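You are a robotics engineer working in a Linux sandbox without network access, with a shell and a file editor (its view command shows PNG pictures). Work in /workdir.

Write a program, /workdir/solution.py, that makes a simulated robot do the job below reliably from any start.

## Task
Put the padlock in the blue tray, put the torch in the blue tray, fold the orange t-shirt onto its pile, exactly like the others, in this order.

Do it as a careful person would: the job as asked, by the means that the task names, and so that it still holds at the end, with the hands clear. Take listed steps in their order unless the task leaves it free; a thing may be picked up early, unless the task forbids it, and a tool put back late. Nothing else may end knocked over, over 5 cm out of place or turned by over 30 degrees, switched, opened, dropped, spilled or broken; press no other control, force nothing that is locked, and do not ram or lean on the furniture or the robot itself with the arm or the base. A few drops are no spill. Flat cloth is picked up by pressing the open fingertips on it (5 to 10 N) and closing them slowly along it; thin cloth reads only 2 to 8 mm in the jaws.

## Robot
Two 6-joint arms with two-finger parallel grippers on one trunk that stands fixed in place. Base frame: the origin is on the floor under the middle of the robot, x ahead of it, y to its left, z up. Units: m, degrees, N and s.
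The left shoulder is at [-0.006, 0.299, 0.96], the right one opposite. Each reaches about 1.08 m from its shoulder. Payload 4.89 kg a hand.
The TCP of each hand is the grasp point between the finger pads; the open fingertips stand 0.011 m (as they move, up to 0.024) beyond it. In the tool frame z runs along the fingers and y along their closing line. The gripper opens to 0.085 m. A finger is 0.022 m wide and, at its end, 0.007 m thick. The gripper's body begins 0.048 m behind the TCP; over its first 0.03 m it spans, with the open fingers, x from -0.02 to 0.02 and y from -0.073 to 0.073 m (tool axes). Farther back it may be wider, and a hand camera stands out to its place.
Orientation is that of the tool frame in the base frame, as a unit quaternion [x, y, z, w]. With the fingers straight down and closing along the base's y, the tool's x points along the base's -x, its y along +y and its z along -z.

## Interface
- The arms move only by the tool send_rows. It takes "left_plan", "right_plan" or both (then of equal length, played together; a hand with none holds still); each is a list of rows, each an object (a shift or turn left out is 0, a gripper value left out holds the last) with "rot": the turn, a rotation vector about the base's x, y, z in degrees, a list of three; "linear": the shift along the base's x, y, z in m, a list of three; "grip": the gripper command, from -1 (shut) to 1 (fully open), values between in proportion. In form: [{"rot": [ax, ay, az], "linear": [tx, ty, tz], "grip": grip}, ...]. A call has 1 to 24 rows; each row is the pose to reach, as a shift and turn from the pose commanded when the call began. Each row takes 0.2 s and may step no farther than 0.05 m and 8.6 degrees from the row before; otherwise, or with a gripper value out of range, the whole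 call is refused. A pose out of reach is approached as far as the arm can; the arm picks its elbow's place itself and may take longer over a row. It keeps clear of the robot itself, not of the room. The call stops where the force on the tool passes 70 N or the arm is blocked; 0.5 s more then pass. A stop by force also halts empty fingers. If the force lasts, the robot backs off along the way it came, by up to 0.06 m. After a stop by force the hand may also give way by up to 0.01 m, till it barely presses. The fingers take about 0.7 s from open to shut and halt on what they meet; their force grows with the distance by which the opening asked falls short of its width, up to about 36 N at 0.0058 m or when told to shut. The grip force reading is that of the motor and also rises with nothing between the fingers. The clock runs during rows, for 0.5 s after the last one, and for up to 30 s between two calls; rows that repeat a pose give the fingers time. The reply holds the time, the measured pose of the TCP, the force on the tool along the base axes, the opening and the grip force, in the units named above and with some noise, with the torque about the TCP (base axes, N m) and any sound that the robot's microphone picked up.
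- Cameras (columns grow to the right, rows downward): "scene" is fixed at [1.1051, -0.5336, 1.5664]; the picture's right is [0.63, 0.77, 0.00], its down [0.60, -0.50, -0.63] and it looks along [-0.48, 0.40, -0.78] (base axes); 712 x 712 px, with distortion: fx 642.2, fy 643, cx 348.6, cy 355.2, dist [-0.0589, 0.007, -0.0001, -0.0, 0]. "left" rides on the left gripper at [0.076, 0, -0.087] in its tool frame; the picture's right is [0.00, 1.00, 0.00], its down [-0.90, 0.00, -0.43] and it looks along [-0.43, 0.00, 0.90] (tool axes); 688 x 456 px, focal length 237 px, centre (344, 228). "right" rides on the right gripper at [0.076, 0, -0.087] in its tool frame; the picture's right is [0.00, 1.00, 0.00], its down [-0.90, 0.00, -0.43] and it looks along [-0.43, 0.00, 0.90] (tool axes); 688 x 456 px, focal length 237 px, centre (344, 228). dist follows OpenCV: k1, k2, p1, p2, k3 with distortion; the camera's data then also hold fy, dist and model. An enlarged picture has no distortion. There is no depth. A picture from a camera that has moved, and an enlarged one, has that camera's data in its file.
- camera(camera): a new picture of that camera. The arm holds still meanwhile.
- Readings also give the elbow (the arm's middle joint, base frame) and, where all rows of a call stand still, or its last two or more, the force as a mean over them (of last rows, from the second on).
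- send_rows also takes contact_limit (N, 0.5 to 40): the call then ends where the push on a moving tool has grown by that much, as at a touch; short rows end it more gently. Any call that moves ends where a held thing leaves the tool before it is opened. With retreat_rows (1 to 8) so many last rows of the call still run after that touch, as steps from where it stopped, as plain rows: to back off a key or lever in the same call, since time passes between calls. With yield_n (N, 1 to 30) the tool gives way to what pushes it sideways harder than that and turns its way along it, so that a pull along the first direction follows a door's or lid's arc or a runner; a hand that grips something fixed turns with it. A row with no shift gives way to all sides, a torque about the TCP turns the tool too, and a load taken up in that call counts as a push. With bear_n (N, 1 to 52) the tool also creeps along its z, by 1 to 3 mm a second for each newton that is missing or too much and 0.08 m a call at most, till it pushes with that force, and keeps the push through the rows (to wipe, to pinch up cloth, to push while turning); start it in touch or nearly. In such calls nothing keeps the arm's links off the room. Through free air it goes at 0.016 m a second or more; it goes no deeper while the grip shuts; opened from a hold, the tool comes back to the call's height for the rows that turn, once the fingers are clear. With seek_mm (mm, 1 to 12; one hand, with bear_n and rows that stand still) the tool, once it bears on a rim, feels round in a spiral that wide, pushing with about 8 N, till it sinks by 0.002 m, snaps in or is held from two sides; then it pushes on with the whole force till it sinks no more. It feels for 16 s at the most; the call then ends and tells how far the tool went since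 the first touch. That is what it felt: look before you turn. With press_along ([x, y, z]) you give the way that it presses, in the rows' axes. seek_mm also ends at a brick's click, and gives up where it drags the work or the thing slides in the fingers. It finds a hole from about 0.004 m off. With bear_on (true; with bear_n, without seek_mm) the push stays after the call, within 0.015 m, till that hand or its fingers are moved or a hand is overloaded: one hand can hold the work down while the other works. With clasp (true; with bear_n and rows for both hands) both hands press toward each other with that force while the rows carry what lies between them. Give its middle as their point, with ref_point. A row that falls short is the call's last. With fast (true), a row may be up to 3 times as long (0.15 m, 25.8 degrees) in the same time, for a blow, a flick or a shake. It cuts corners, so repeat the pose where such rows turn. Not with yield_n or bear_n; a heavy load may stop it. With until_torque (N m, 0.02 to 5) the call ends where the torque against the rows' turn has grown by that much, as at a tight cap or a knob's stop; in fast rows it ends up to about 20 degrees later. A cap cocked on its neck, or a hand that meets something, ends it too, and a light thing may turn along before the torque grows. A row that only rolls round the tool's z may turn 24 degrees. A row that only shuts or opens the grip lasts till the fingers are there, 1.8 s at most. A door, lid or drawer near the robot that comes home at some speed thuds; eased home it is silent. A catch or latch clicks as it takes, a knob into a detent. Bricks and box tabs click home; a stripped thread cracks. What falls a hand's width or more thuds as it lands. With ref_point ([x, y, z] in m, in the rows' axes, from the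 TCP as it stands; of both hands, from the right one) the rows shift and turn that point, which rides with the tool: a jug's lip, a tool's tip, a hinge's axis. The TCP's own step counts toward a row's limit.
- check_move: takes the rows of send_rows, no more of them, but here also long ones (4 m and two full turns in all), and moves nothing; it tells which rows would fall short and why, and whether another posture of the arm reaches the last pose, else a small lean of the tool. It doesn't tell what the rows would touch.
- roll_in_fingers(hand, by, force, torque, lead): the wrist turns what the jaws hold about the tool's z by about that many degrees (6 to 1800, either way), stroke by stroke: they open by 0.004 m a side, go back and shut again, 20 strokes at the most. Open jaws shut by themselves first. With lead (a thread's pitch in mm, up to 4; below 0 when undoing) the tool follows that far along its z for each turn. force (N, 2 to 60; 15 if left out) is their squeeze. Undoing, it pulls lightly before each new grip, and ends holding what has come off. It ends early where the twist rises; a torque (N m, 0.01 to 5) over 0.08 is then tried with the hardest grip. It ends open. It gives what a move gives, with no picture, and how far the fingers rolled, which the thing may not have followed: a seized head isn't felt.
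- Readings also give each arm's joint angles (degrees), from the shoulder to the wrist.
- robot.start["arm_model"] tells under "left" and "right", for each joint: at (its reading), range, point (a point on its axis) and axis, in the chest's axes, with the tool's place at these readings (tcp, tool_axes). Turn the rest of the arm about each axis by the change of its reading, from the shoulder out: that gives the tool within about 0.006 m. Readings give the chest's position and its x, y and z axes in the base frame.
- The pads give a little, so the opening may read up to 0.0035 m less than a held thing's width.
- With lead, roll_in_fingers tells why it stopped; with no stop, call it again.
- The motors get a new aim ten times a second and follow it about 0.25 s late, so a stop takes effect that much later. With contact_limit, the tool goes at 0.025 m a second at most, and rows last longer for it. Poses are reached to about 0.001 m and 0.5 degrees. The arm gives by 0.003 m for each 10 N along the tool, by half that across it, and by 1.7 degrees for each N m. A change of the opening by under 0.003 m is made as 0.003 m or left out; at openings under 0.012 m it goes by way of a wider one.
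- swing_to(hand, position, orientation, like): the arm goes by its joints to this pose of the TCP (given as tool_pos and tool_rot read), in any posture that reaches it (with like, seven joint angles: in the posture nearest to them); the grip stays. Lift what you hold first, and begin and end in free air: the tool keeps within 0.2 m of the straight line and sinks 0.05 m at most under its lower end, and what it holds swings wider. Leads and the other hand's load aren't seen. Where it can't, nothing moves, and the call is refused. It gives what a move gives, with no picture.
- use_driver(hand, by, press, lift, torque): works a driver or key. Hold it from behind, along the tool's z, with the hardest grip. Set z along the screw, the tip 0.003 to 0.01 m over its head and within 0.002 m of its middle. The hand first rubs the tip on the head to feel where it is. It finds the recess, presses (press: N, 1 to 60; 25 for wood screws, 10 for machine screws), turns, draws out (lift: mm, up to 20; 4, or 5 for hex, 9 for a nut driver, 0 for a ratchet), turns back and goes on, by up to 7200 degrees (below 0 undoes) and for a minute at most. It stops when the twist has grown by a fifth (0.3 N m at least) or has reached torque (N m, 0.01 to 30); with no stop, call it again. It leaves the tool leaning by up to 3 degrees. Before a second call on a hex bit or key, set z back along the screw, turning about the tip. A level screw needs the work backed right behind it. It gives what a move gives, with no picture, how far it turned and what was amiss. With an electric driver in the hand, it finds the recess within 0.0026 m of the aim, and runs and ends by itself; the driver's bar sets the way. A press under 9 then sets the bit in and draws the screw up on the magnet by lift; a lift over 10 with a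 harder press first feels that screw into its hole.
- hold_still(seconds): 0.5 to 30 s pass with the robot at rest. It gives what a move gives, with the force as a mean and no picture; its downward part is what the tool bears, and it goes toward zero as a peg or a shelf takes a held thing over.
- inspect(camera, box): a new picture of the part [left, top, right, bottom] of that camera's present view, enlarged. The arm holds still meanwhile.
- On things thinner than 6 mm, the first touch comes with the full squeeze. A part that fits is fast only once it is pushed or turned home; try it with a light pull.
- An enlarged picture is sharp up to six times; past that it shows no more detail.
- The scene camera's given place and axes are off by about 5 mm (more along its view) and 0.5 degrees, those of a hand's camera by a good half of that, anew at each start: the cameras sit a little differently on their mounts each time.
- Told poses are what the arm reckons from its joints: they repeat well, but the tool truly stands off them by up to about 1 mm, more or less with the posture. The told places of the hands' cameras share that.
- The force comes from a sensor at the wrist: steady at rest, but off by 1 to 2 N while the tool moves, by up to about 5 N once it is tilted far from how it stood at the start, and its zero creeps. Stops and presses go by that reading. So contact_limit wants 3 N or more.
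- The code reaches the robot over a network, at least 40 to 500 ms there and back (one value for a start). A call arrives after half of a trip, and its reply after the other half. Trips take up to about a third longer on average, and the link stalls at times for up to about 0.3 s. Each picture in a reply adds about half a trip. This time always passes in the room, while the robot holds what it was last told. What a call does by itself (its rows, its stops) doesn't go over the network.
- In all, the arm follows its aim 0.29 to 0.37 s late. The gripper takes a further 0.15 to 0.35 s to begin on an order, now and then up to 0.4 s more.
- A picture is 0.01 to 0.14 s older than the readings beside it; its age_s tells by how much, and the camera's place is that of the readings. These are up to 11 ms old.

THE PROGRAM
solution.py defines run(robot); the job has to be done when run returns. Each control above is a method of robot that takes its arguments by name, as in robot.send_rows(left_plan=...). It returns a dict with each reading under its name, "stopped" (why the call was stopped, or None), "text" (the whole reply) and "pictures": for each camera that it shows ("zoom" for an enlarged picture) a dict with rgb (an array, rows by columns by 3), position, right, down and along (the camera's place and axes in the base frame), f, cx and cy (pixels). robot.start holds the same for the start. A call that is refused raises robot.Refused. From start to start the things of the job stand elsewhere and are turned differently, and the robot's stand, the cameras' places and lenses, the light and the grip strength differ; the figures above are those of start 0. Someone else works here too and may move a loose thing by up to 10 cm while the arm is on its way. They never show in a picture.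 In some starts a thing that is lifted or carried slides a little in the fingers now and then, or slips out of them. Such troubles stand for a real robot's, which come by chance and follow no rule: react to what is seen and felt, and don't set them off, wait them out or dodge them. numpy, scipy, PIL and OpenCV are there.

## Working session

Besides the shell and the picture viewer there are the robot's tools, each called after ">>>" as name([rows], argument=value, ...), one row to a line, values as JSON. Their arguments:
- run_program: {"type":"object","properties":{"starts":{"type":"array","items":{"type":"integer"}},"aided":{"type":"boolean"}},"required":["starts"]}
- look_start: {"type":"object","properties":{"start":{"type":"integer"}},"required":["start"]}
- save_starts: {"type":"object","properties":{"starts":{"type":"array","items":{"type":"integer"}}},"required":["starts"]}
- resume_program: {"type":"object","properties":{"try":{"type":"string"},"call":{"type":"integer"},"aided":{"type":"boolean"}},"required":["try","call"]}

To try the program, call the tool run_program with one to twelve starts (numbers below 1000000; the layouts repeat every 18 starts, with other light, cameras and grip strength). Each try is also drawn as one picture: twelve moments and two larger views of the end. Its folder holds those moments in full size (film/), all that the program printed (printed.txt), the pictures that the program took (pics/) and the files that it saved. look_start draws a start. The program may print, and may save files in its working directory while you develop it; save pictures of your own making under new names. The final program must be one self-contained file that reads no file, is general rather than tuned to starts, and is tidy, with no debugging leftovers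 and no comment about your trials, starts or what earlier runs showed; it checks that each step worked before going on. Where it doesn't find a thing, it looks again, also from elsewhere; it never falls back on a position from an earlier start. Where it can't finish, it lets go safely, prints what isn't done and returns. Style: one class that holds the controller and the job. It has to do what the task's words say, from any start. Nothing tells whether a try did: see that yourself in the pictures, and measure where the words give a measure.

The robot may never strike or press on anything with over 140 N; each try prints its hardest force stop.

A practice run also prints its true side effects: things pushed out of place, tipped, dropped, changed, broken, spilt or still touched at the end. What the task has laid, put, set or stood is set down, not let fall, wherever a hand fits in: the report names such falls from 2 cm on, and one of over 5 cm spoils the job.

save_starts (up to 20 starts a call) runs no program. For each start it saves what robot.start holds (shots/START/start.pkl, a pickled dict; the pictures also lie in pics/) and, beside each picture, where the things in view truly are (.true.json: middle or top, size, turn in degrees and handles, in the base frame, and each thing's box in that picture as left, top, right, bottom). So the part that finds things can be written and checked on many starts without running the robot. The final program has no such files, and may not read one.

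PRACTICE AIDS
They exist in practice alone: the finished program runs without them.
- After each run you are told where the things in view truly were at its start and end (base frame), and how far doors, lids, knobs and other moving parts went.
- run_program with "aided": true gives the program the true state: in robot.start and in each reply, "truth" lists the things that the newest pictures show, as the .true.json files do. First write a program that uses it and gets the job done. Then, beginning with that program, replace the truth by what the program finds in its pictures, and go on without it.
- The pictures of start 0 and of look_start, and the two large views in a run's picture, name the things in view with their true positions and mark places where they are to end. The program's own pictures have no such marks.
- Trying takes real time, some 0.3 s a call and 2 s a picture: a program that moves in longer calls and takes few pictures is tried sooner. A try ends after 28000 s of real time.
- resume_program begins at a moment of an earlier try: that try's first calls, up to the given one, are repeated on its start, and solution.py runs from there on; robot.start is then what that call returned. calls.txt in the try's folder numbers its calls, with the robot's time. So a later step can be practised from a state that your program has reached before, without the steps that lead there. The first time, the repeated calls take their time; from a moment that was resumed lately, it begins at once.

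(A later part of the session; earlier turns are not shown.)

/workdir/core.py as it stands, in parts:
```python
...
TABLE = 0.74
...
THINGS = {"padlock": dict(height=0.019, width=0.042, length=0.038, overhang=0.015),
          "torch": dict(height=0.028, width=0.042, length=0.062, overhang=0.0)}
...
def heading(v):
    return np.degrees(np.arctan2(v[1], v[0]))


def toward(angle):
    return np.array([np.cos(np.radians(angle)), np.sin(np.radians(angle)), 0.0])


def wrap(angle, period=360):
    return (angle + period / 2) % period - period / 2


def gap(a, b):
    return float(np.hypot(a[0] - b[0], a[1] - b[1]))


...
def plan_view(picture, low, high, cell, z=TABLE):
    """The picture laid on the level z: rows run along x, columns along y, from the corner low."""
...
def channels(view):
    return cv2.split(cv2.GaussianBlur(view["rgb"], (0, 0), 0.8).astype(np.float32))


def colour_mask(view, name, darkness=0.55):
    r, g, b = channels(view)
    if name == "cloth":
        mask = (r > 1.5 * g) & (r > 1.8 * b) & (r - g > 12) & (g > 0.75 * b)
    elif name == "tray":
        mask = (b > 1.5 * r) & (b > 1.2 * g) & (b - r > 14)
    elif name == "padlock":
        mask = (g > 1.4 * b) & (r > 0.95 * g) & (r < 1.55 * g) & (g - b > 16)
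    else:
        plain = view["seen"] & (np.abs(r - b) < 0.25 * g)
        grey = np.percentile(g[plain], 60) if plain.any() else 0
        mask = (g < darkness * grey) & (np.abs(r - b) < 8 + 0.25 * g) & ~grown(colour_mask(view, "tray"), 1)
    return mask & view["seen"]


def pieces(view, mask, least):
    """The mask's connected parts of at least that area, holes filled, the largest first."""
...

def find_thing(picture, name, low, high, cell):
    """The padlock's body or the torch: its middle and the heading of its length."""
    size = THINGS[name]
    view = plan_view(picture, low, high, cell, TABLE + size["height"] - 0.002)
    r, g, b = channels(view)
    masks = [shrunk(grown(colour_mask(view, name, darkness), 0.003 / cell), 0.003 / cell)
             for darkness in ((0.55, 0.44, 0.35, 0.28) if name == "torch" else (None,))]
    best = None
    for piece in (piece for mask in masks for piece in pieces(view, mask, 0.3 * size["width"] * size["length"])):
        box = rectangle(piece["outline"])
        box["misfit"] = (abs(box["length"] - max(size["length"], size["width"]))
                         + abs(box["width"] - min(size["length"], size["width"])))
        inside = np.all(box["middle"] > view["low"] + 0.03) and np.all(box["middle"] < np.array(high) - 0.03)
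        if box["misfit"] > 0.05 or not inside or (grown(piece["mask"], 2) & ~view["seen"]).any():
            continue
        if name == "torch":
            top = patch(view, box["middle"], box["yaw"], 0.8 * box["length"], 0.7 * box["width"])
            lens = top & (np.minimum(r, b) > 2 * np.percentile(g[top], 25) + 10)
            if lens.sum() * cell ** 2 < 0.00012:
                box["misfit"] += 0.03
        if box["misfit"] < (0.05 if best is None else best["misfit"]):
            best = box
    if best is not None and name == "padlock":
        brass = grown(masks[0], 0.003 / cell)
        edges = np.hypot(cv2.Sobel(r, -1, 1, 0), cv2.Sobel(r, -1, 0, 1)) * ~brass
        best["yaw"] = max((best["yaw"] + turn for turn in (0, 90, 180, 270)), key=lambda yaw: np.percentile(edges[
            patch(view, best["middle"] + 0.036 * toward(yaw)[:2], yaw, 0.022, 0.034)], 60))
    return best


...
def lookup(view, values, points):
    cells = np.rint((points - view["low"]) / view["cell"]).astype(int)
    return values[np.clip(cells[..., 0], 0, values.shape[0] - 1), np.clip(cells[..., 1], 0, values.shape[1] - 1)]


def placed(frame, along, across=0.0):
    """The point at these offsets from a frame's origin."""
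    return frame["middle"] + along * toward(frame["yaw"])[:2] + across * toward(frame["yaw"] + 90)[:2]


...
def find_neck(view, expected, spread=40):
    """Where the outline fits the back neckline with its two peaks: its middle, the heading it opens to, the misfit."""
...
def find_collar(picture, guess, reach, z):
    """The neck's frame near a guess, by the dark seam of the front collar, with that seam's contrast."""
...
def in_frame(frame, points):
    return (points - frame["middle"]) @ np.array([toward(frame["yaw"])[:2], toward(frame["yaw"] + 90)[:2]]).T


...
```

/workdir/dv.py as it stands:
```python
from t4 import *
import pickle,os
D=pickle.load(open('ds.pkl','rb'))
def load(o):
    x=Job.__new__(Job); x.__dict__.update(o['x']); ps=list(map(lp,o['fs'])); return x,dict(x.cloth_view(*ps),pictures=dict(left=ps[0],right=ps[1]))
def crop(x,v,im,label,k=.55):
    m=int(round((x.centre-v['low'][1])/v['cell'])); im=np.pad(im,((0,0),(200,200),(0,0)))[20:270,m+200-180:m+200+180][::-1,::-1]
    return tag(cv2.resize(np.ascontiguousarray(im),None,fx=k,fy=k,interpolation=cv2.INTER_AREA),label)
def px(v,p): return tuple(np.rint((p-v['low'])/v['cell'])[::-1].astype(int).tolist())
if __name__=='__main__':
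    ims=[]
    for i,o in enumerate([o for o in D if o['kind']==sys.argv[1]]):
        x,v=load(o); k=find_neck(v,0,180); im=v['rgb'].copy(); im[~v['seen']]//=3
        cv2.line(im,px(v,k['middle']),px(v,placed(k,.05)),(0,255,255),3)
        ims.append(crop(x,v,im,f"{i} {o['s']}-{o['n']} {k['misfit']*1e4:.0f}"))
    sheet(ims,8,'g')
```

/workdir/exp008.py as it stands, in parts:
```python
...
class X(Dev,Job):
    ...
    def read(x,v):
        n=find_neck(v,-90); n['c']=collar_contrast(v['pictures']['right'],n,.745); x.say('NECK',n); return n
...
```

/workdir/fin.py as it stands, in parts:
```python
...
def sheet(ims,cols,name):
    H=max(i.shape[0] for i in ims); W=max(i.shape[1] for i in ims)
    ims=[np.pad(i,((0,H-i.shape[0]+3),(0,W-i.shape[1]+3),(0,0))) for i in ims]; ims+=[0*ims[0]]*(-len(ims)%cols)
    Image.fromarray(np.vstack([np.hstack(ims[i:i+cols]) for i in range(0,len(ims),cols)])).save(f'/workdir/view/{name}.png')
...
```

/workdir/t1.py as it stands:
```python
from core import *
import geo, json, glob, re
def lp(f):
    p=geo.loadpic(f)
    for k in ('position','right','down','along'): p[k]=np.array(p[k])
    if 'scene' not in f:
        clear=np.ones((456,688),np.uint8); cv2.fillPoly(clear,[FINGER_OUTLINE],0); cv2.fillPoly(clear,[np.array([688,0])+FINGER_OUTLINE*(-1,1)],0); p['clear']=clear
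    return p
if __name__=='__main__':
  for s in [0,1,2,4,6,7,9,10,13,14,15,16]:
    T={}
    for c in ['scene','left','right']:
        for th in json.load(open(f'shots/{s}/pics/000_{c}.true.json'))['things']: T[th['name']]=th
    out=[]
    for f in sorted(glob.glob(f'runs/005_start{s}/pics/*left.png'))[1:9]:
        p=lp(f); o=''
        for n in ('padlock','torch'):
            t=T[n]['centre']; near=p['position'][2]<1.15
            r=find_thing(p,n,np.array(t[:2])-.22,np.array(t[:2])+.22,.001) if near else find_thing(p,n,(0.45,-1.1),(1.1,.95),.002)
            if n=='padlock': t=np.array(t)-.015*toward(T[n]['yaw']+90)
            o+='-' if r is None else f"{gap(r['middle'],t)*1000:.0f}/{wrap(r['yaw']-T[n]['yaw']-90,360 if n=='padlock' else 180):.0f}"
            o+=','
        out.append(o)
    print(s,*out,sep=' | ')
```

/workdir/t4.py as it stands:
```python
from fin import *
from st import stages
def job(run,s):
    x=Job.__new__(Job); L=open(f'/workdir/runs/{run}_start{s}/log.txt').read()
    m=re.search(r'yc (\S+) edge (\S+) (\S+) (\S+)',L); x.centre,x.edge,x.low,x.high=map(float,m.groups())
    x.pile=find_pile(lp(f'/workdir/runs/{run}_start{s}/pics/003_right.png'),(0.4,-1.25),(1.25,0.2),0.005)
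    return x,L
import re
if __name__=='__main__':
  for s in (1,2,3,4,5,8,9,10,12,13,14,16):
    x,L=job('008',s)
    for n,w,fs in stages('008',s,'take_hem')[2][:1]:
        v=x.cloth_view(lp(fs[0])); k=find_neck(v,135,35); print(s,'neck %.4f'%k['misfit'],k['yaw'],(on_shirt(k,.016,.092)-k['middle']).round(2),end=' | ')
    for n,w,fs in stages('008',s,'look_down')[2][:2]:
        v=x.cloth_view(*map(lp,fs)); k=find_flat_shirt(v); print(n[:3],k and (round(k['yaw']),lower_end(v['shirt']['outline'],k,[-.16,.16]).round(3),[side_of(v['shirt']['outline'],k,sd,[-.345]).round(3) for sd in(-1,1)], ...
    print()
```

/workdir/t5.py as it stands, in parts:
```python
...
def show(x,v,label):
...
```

View /workdir/view/g.png

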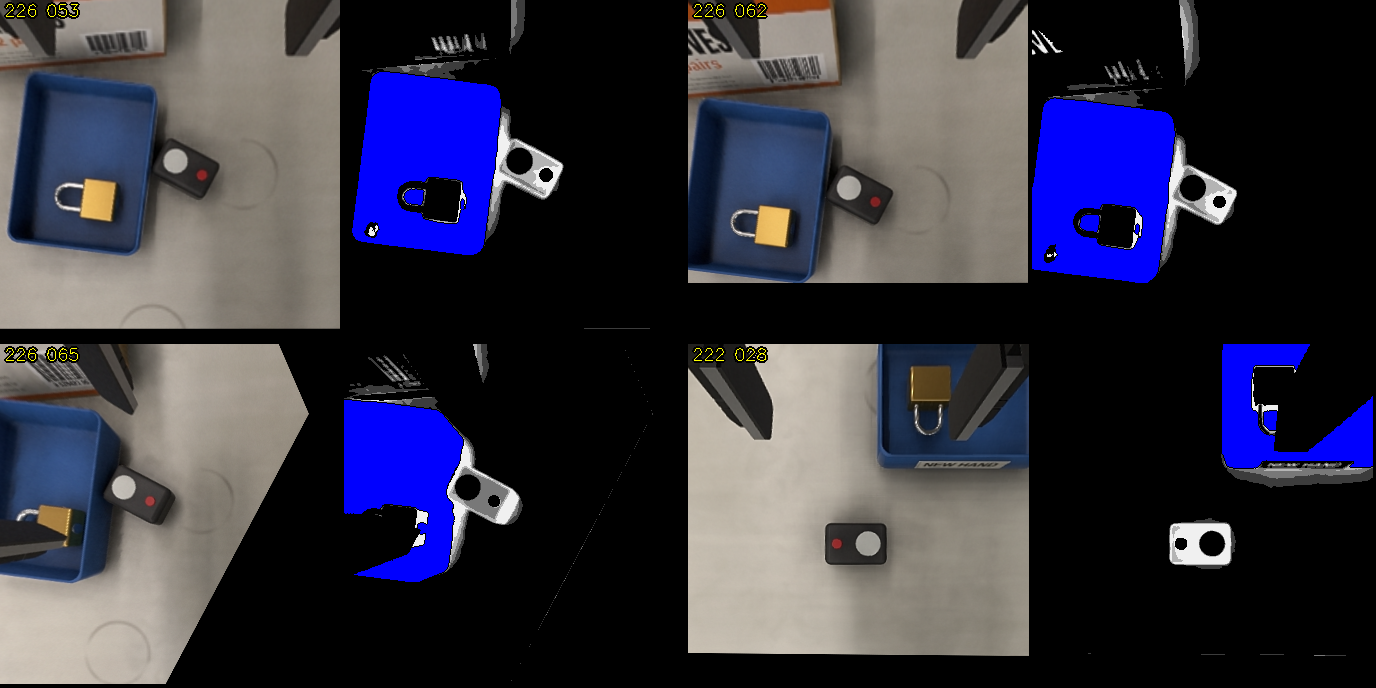

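```bash
cd /workdir && cp core.py core_014.py && python3 - <<'E'
import re
s=open('core.py').read()
s=s.replace('''    elif name == "padlock":
        mask = (g > 1.4 * b)''','''    elif name == "button":
        mask = (r > 1.6 * g) & (r > 1.6 * b) & (r - g > 12) & (g < 1.3 * b + 4)
    elif name == "padlock":
        mask = (g > 1.4 * b)''')
s=s.replace('''def find_thing(picture, name, low, high, cell):
    """The padlock's body or the torch: its middle and the heading of its length."""
    size = THINGS[name]
    view = plan_view(picture, low, high, cell, TABLE + size["height"] - 0.002)
    r, g, b = channels(view)
''','''def find_torch_top(view):
    """The torch by its red button and the pale lens beside it, both set in a dark body; None if they do not show."""
    green, cell = channels(view)[1], view["cell"]
    smooth = cv2.GaussianBlur(green, (0, 0), 0.004 / cell)
    ways = np.array([toward(angle)[:2] for angle in range(0, 360, 6)])
    for piece in pieces(view, colour_mask(view, "button"), 0.00002):
        button = piece["outline"].mean(axis=0)
        flanks = np.maximum(*(lookup(view, green, button + 0.008 * ways + across * ways[:, ::-1] * (1, -1)) for across in (-0.013, 0.013)))
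        lens = lookup(view, smooth, button + 0.031 * ways)
        index = np.argmax(lens / (flanks + 8) * (lookup(view, green, button + 0.0135 * ways) < 0.6 * lens))
        if piece["area"] < 0.0002 and lens[index] > 2 * flanks[index] + 10:
            near = button + 0.031 * ways[index]
            for _ in range(3):
                pale = (np.hypot(view["x"] - near[0], view["y"] - near[1]) < 0.0155) & (green > (lens[index] + flanks[index]) / 2)
                near = np.array([view["x"][pale].mean(), view["y"][pale].mean()])
            if 0.0003 < pale.sum() * cell ** 2 < 0.00065 and abs(gap(near, button) - 0.031) < 0.005:
                return dict(middle=0.61 * near + 0.39 * button, yaw=heading(near - button))
    return None


def find_thing(picture, name, low, high, cell):
    """The padlock's body or the torch: its middle and the heading of its length."""
    size = THINGS[name]
    view = plan_view(picture, low, high, cell, TABLE + size["height"] - 0.001)
    top = find_torch_top(view) if name == "torch" else None
    if top:
        return top
    r, g, b = channels(view)
''')
open('core.py','w').write(s)
E
cat > tt.py <<'E'
from t1 import *
import core_014 as old, collections
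st=collections.defaultdict(list)
for d in sorted(glob.glob('runs/01[34]_start*')):
    L=open(d+'/log.txt').read()
    for n,w in re.findall(r'pic (\S+) (\S*)',L):
        if not('put_in_tray' in w or 'survey' in w) or 'right' in n and 'survey' in w: continue
        p=lp(d+'/pics/'+n); far='scene' in n or p['position'][2]>1.15
        c=p['position'][:2]
        lo,hi,cell=((.43,-.4),(1.2,.95),.002) if far else (c-.22,c+.22,.001)
        a=old.find_thing(p,'torch',lo,hi,cell); b=find_torch_top(plan_view(p,lo,hi,cell,.767))
        key=(w.split('<')[0],'scene' in n)
        if a and b:
            e=gap(a['middle'],b['middle']); y=abs(wrap(a['yaw']-b['yaw'],180)); st[key].append('both')
            if e>.006 or y>8: print(d[-12:],n,w[:12],'%.3f %.0f'%(e,y),'old misfit %.3f'%a['misfit'])
        else: st[key].append('old' if a else 'new' if b else 'none')
for k,v in st.items(): print(k,collections.Counter(v))
E
python3 tt.py
```

```text
013_start198 002_left.png survey 0.014 1 old misfit 0.008
013_start198 027_left.png look_closely 0.007 1 old misfit 0.008
013_start198 029_left.png pick_up<put_ 0.011 0 old misfit 0.011
013_start199 008_left.png look_closely 0.007 1 old misfit 0.005
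013_start200 002_left.png survey 0.008 1 old misfit 0.004
013_start200 006_left.png look_closely 0.007 0 old misfit 0.009
013_start200 019_left.png search<put_i 0.007 1 old misfit 0.005
013_start200 021_left.png search<put_i 0.007 0 old misfit 0.005
013_start200 023_left.png look_closely 0.008 0 old misfit 0.010
013_start200 041_left.png put_in_tray 0.007 1 old misfit 0.009
013_start200 044_left.png look_closely 0.007 0 old misfit 0.009
013_start200 048_left.png pick_up<put_ 0.007 0 old misfit 0.007
013_start202 030_left.png pick_up<put_ 0.007 1 old misfit 0.007
013_start203 008_left.png look_closely 0.009 0 old misfit 0.012
013_start203 010_left.png pick_up<put_ 0.009 0 old misfit 0.011
013_start207 008_left.png look_closely 0.007 0 old misfit 0.006
013_start207 031_left.png pick_up<put_ 0.006 1 old misfit 0.008
013_start208 043_left.png pick_up<put_ 0.008 0 old misfit 0.008
013_start212 002_left.png survey 0.008 3 old misfit 0.002
013_start214 002_left.png survey 0.007 1 old misfit 0.003
013_start215 008_left.png look_closely 0.014 3 old misfit 0.026
014_start216 027_left.png look_closely 0.007 0 old misfit 0.007
014_start216 029_left.png pick_up<put_ 0.012 1 old misfit 0.010
014_start217 008_left.png look_closely 0.007 0 old misfit 0.005
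014_start220 010_left.png pick_up<put_ 0.008 0 old misfit 0.011
014_start222 037_left.png search<put_i 0.007 4 old misfit 0.014
014_start222 039_left.png search<put_i 0.007 4 old misfit 0.012
014_start222 041_left.png look_closely 0.008 0 old misfit 0.011
014_start222 044_left.png look_closely 0.010 1 old misfit 0.024
014_start222 055_left.png search<put_i 0.006 0 old misfit 0.011
014_start222 057_left.png look_closely 0.008 0 old misfit 0.011
014_start222 060_left.png look_closely 0.008 4 old misfit 0.021
014_start222 068_left.png search<put_i 0.007 4 old misfit 0.014
014_start222 071_left.png search<put_i 0.007 4 old misfit 0.012
014_start222 073_left.png look_closely 0.007 1 old misfit 0.011
014_start222 075_left.png look_closely 0.007 4 old misfit 0.018
014_start222 091_left.png look_closely 0.007 4 old misfit 0.019
014_start222 093_left.png pick_up<put_ 0.008 0 old misfit 0.014
014_start222 102_left.png search<put_i 0.006 4 old misfit 0.010
014_start222 104_left.png look_closely 0.008 4 old misfit 0.013
014_start222 107_left.png look_closely 0.007 4 old misfit 0.019
014_start222 109_left.png pick_up<put_ 0.006 1 old misfit 0.010
014_start222 115_left.png search<put_i 0.006 4 old misfit 0.010
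014_start222 117_left.png search<put_i 0.006 4 old misfit 0.012
014_start222 122_left.png look_closely 0.009 4 old misfit 0.023
014_start222 137_left.png look_closely 0.007 3 old misfit 0.015
014_start222 139_left.png pick_up<put_ 0.007 1 old misfit 0.012
014_start225 008_left.png look_closely 0.007 0 old misfit 0.006
014_start225 030_left.png pick_up<put_ 0.007 0 old misfit 0.009
014_start226 030_left.png pick_up<put_ 0.007 0 old misfit 0.008
014_start226 039_scene.png tray_from_af 0.070 76 old misfit 0.015
014_start226 053_left.png put_in_tray 0.005 18 old misfit 0.028
014_start226 055_left.png search<put_i 0.004 18 old misfit 0.028
014_start226 057_left.png search<put_i 0.007 67 old misfit 0.044
014_start226 060_left.png look_closely 0.006 3 old misfit 0.008
014_start226 067_left.png search<put_i 0.005 19 old misfit 0.025
014_start226 069_left.png search<put_i 0.005 19 old misfit 0.027
014_start226 072_left.png look_closely 0.007 2 old misfit 0.008
014_start226 079_left.png search<put_i 0.006 69 old misfit 0.043
014_start226 082_left.png search<put_i 0.004 11 old misfit 0.026
014_start226 085_left.png look_closely 0.006 3 old misfit 0.008
014_start226 107_left.png search<put_i 0.003 14 old misfit 0.028
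014_start226 110_left.png search<put_i 0.004 15 old misfit 0.026
014_start226 112_left.png search<put_i 0.003 16 old misfit 0.028
014_start226 115_left.png look_closely 0.006 3 old misfit 0.008
014_start226 122_left.png search<put_i 0.004 10 old misfit 0.024
014_start226 124_left.png search<put_i 0.004 11 old misfit 0.025
014_start226 127_left.png look_closely 0.007 3 old misfit 0.009
014_start226 132_left.png search<put_i 0.004 11 old misfit 0.024
014_start226 134_left.png search<put_i 0.004 10 old misfit 0.026
014_start226 137_left.png look_closely 0.007 3 old misfit 0.009
014_start226 139_left.png look_closely 0.008 68 old misfit 0.037
014_start226 141_left.png pick_up<put_ 0.006 65 old misfit 0.050
014_start227 008_left.png look_closely 0.009 0 old misfit 0.015
014_start227 010_left.png pick_up<put_ 0.014 2 old misfit 0.020
014_start228 008_left.png look_closely 0.008 0 old misfit 0.006
014_start228 011_left.png pick_up<put_ 0.011 0 old misfit 0.008
014_start230 002_left.png survey 0.010 3 old misfit 0.004
014_start230 010_left.png pick_up<put_ 0.006 2 old misfit 0.002
014_start231 008_left.png look_closely 0.008 0 old misfit 0.009
014_start231 030_left.png pick_up<put_ 0.007 0 old misfit 0.008
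('survey', False) Counter({'both': 23, 'old': 1})
('look_closely', False) Counter({'both': 62, 'none': 53, 'new': 13, 'old': 4})
('pick_up', False) Counter({'both': 38, 'none': 17, 'old': 6, 'new': 4})
('set_down', False) Counter({'none': 47, 'old': 3})
('put_in_tray', False) Counter({'both': 24, 'none': 19, 'new': 2, 'old': 2})
('search', False) Counter({'both': 33, 'old': 4, 'new': 3, 'none': 2})
('tray_from_afar', True) Counter({'none': 2, 'both': 1, 'old': 1})
('search', True) Counter({'new': 12})
```

```bash
cd /workdir && cat > tt2.py <<'E'
from fin import *
import core_014 as old
ims=[]; offs=[]
for d in sorted(glob.glob('runs/01[34]_start*')):
    L=open(d+'/log.txt').read()
    for n,w in re.findall(r'pic (\S+) (\S*)',L):
        if not('put_in_tray' in w or 'survey' in w) or 'right' in n and 'survey' in w: continue
        p=lp(d+'/pics/'+n); far='scene' in n or p['position'][2]>1.15
        c=p['position'][:2]
        lo,hi,cell=((.43,-.4),(1.2,.95),.002) if far else (c-.22,c+.22,.001)
        a=old.find_thing(p,'torch',lo,hi,cell); b=find_torch_top(plan_view(p,lo,hi,cell,.767))
        if a and b:
            if a['misfit']<.003 and not far: offs.append([*in_frame(b,a['middle'])*1e3,wrap(a['yaw']-b['yaw'],180)])
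        elif (a or b) and not (b and '226' in d and int(n[:3])>70) and not (b and '222' in d and int(n[:3])>70):
            m=(a or b)['middle']; im=plan_view(p,m-.07,m+.07,.001,.767)['rgb'][:140,:140].copy(); cv2.circle(im,(70,70),2,(0,255,0),-1)
            cv2.putText(im,f"{d[-3:]} {n[:5]} {'old' if a else 'NEW'}",(2,12),0,.42,(255,255,0),1); ims.append(im)
print(len(offs),np.mean(offs,0).round(1),np.std(offs,0).round(1)); sheet(ims,11,'g')
E
python3 tt2.py
```

```text
31 [-0.7  0.4 -0.1] [2.3 1.5 0.8]
```

View /workdir/view/g.png

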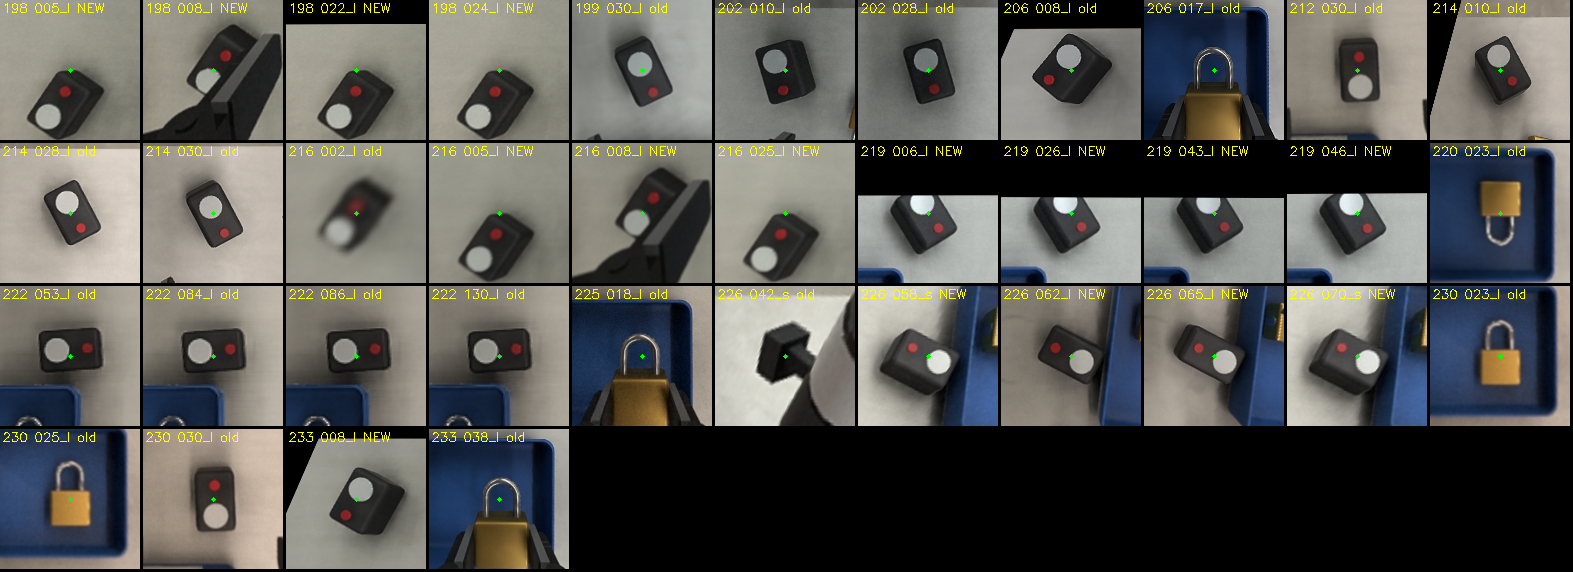

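```bash
cd /workdir && python3 - <<'E'
from fin import *
for run,s,n in (('013',199,'030'),('013',202,'028'),('013',212,'030'),('013',214,'028'),('014',222,'053'),('014',230,'030'),('014',216,'002')):
    p=lp(f'runs/{run}_start{s}/pics/{n}_left.png'); c=p['position'][:2]; view=plan_view(p,c-.3,c+.45,.001,.767)
    green, cell = channels(view)[1], view["cell"]
    smooth = cv2.GaussianBlur(green, (0, 0), 0.004 / cell)
    ways = np.array([toward(angle)[:2] for angle in range(0, 360, 6)])
    for piece in pieces(view, colour_mask(view, "button"), 0.00002):
        if piece['area']>.0004: continue
        button = piece["outline"].mean(axis=0)
        flanks = np.maximum(*(lookup(view, green, button + 0.008 * ways + across * ways[:, ::-1] * (1, -1)) for across in (-0.013, 0.013)))
        lens = lookup(view, smooth, button + 0.031 * ways)
        index = np.argmax(lens / (flanks + 8) * (lookup(view, green, button + 0.0135 * ways) < 0.6 * lens))
        near = button + 0.031 * ways[index]
        for _ in range(3):
            pale = (np.hypot(view["x"] - near[0], view["y"] - near[1]) < 0.0155) & (green > (lens[index] + flanks[index]) / 2)
            near = np.array([view["x"][pale].mean(), view["y"][pale].mean()])
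        if lens[index]>2*flanks[index]: print(s,'area %.5f'%piece['area'],index*6,lens[index].round(),flanks[index].round(),pale.sum(),'%.4f'%gap(near,button))
E
```

```text
199 area 0.00008 144 154.0 58.0 702 0.0361
202 area 0.00009 120 121.0 37.0 715 0.0346
212 area 0.00010 114 156.0 42.0 721 0.0341
214 area 0.00008 138 187.0 60.0 717 0.0344
222 area 0.00012 276 143.0 37.0 475 0.0303
230 area 0.00012 120 170.0 44.0 711 0.0346
```

```bash
cd /workdir && python3 - <<'E'
s=open('core.py').read()
a=s.index('def find_torch_top'); b=s.index('def find_thing')
s=s[:a]+'''def find_torch_top(view):
    """The torch by its red button and the pale lens beside it, both set in a dark body; None if they do not show."""
    green, cell = channels(view)[1], view["cell"]
    smooth = cv2.GaussianBlur(green, (0, 0), 0.004 / cell)
    probes = np.array([(along, side * across) for side in (-1, 1) for along, across in (
        (0.012, 0.004), (0.002, 0.013), (0.018, 0.015), (0.031, 0.017), (0.044, 0.012))])
    for piece in pieces(view, colour_mask(view, "button"), 0.00002):
        frames = [dict(middle=piece["outline"].mean(axis=0), yaw=yaw) for yaw in range(0, 360, 6)]
        shades = [(lookup(view, smooth, placed(frame, 0.031)), lookup(view, green, placed(frame, probes[:, :1], probes[:, 1:])).mean())
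                  for frame in frames]
        (lens, body), frame = max(zip(shades, frames), key=lambda entry: entry[0][0] / (entry[0][1] + 8))
        button, centre = frame["middle"], placed(frame, 0.031)
        if piece["area"] > 0.0002 or lens < 1.7 * body + 10 or np.any(centre < view["low"] + 0.02) or np.any(
                centre > (view["x"].max() - 0.02, view["y"].max() - 0.02)):
            continue
        for _ in range(3):
            disc = np.hypot(view["x"] - centre[0], view["y"] - centre[1]) < 0.0155
            pale = disc & (green > (lens + body) / 2)
            centre = np.array([view["x"][pale].mean(), view["y"][pale].mean()])
        if 0.0003 < pale.sum() * cell ** 2 < 0.00065 and abs(gap(centre, button) - 0.031) < 0.005 and view["seen"][disc].all():
            return dict(middle=0.6 * centre + 0.4 * button, yaw=heading(centre - button))
    return None


'''+s[b:]
open('core.py','w').write(s)
E
python3 tt2.py
```

```text
34 [-0.6  0.2 -0.1] [2.5 1.6 0.9]
```

View /workdir/view/g.png

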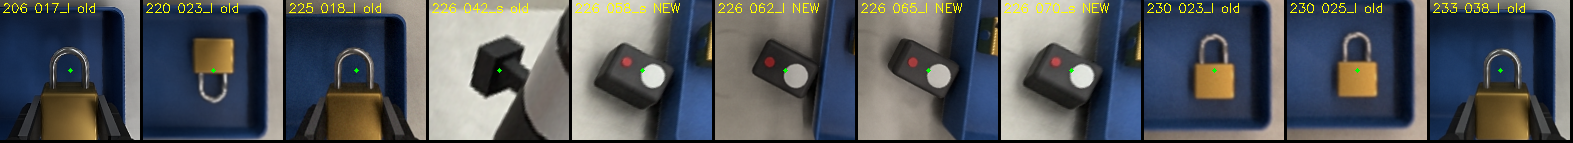

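```bash
cd /workdir && cat > fc.py <<'E'
from dv import *
cur=None; line=''
for o in D:
    if o['run']!='014' and o['run']!='013': continue
    if o['s']!=cur: print(line); line=o['s']+':'; cur=o['s']
    if 'side' not in o['kind']: line+=' |'; continue
    x,v=load(o); k=find_neck(v,-95,30)
    c=[find_collar(v['pictures']['right'],k,r,.745)['contrast']*1e3 for r in(.025,.011)]
    line+=f" {o['n']}:m{k['misfit']*1e4:.0f},c{c[0]:.0f}/{c[1]:.0f}"
print(line)
E
python3 fc.py
```

```text
198: | 092:m62,c5/2 101:m56,c6/6 110:m59,c0/0 | |
199: | 100:m57,c3/1 109:m58,c10/9 118:m66,c5/3 126:m54,c15/2 135:m63,c3/1 143:m55,c3/3 152:m69,c10/6
200: | 113:m62,c1/0 122:m55,c5/5 130:m69,c1/-3 139:m44,c7/7 147:m55,c7/-1 155:m51,c6/2
202: | 104:m42,c8/8 113:m21,c7/5 121:m49,c6/6 130:m15,c29/30
203: | 103:m56,c16/10 112:m40,c8/8 121:m20,c17/14 129:m11,c7/7 138:m11,c26/27
204: | 095:m58,c5/3 | | 144:m56,c14/4 152:m52,c8/3
206: | 107:m51,c13/9 116:m44,c4/1 125:m54,c11/4 133:m67,c4/4 142:m55,c4/4 |
207: | 103:m53,c3/2 112:m53,c11/1 121:m57,c9/3 129:m50,c3/0 138:m54,c9/3 147:m42,c7/2
208: | | | 144:m13,c29/29 153:m14,c9/8 161:m13,c31/31
212: | 111:m19,c5/4 119:m47,c5/4 128:m12,c25/25 136:m44,c5/5 145:m24,c5/4 153:m46,c7/7 161:m13,c26/26
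214: | 102:m56,c10/9 | 132:m55,c4/3 | 155:m67,c0/0
215: | 121:m63,c3/1 130:m55,c8/8 138:m55,c3/3 147:m72,c3/2 155:m60,c0/0 163:m60,c0/-1 172:m70,c0/0
216: | 101:m27,c12/3 110:m52,c9/9 | | | | | 216:m22,c9/6 224:m14,c24/24
217: | 103:m22,c7/7 112:m48,c26/7 121:m27,c14/14 129:m21,c25/25 138:m22,c10/10 146:m43,c22/2 | | 222:m25,c6/6 230:m23,c22/6 238:m34,c13/13 245:m21,c25/25
219: | 129:m40,c9/9 138:m22,c17/11 146:m25,c13/2 155:m25,c19/17 163:m22,c9/5 171:m21,c20/4 | 204:m15,c20/12 212:m22,c9/1 220:m22,c21/3 |
220: | 110:m28,c7/6 118:m17,c30/30
225: | 119:m14,c4/4 127:m14,c29/28
227: | | | | | | | | |
228: | 113:m26,c15/15 121:m17,c24/23 130:m22,c12/12 138:m44,c23/8 | | | | | | |
230: | 109:m55,c7/2 | 145:m13,c32/32 153:m19,c10/6 161:m15,c26/26 | | | |
231: | | 123:m27,c26/26 132:m22,c8/7 140:m14,c26/27
233: | 129:m27,c11/11 137:m50,c23/3 | 172:m14,c11/2 180:m51,c23/20 | | 224:m20,c7/6 232:m48,c22/2
```

```bash
cd /workdir && FROM=0 TO=12 python3 t5.py g 'take_shoulder' 014 216 219 220 225 228 230 231 233; grep -h "haul_pair<take_shoulder" runs/014_start2*/log.txt | cut -c18-200 | head -30 | cut -d'|' -f2 | awk '{print $2,$3,$4}' | tr '\n' ' '
```

```text
[0.971, -0.029, 0.919] [0.9, 0.223, 0.924] [0.898, 0.183, 0.924] [0.987, 0.077, 0.919] [0.99, 0.292, 0.923] [0.899, 0.292, 0.925] [1.04, 0.318, 0.919] [1.04, 0.314, 0.921] [1.039, 0.306, 0.922] [1.038, 0.301, 0.922] [0.99, 0.291, 0.923] [0.99, 0.31, 0.923] 
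```

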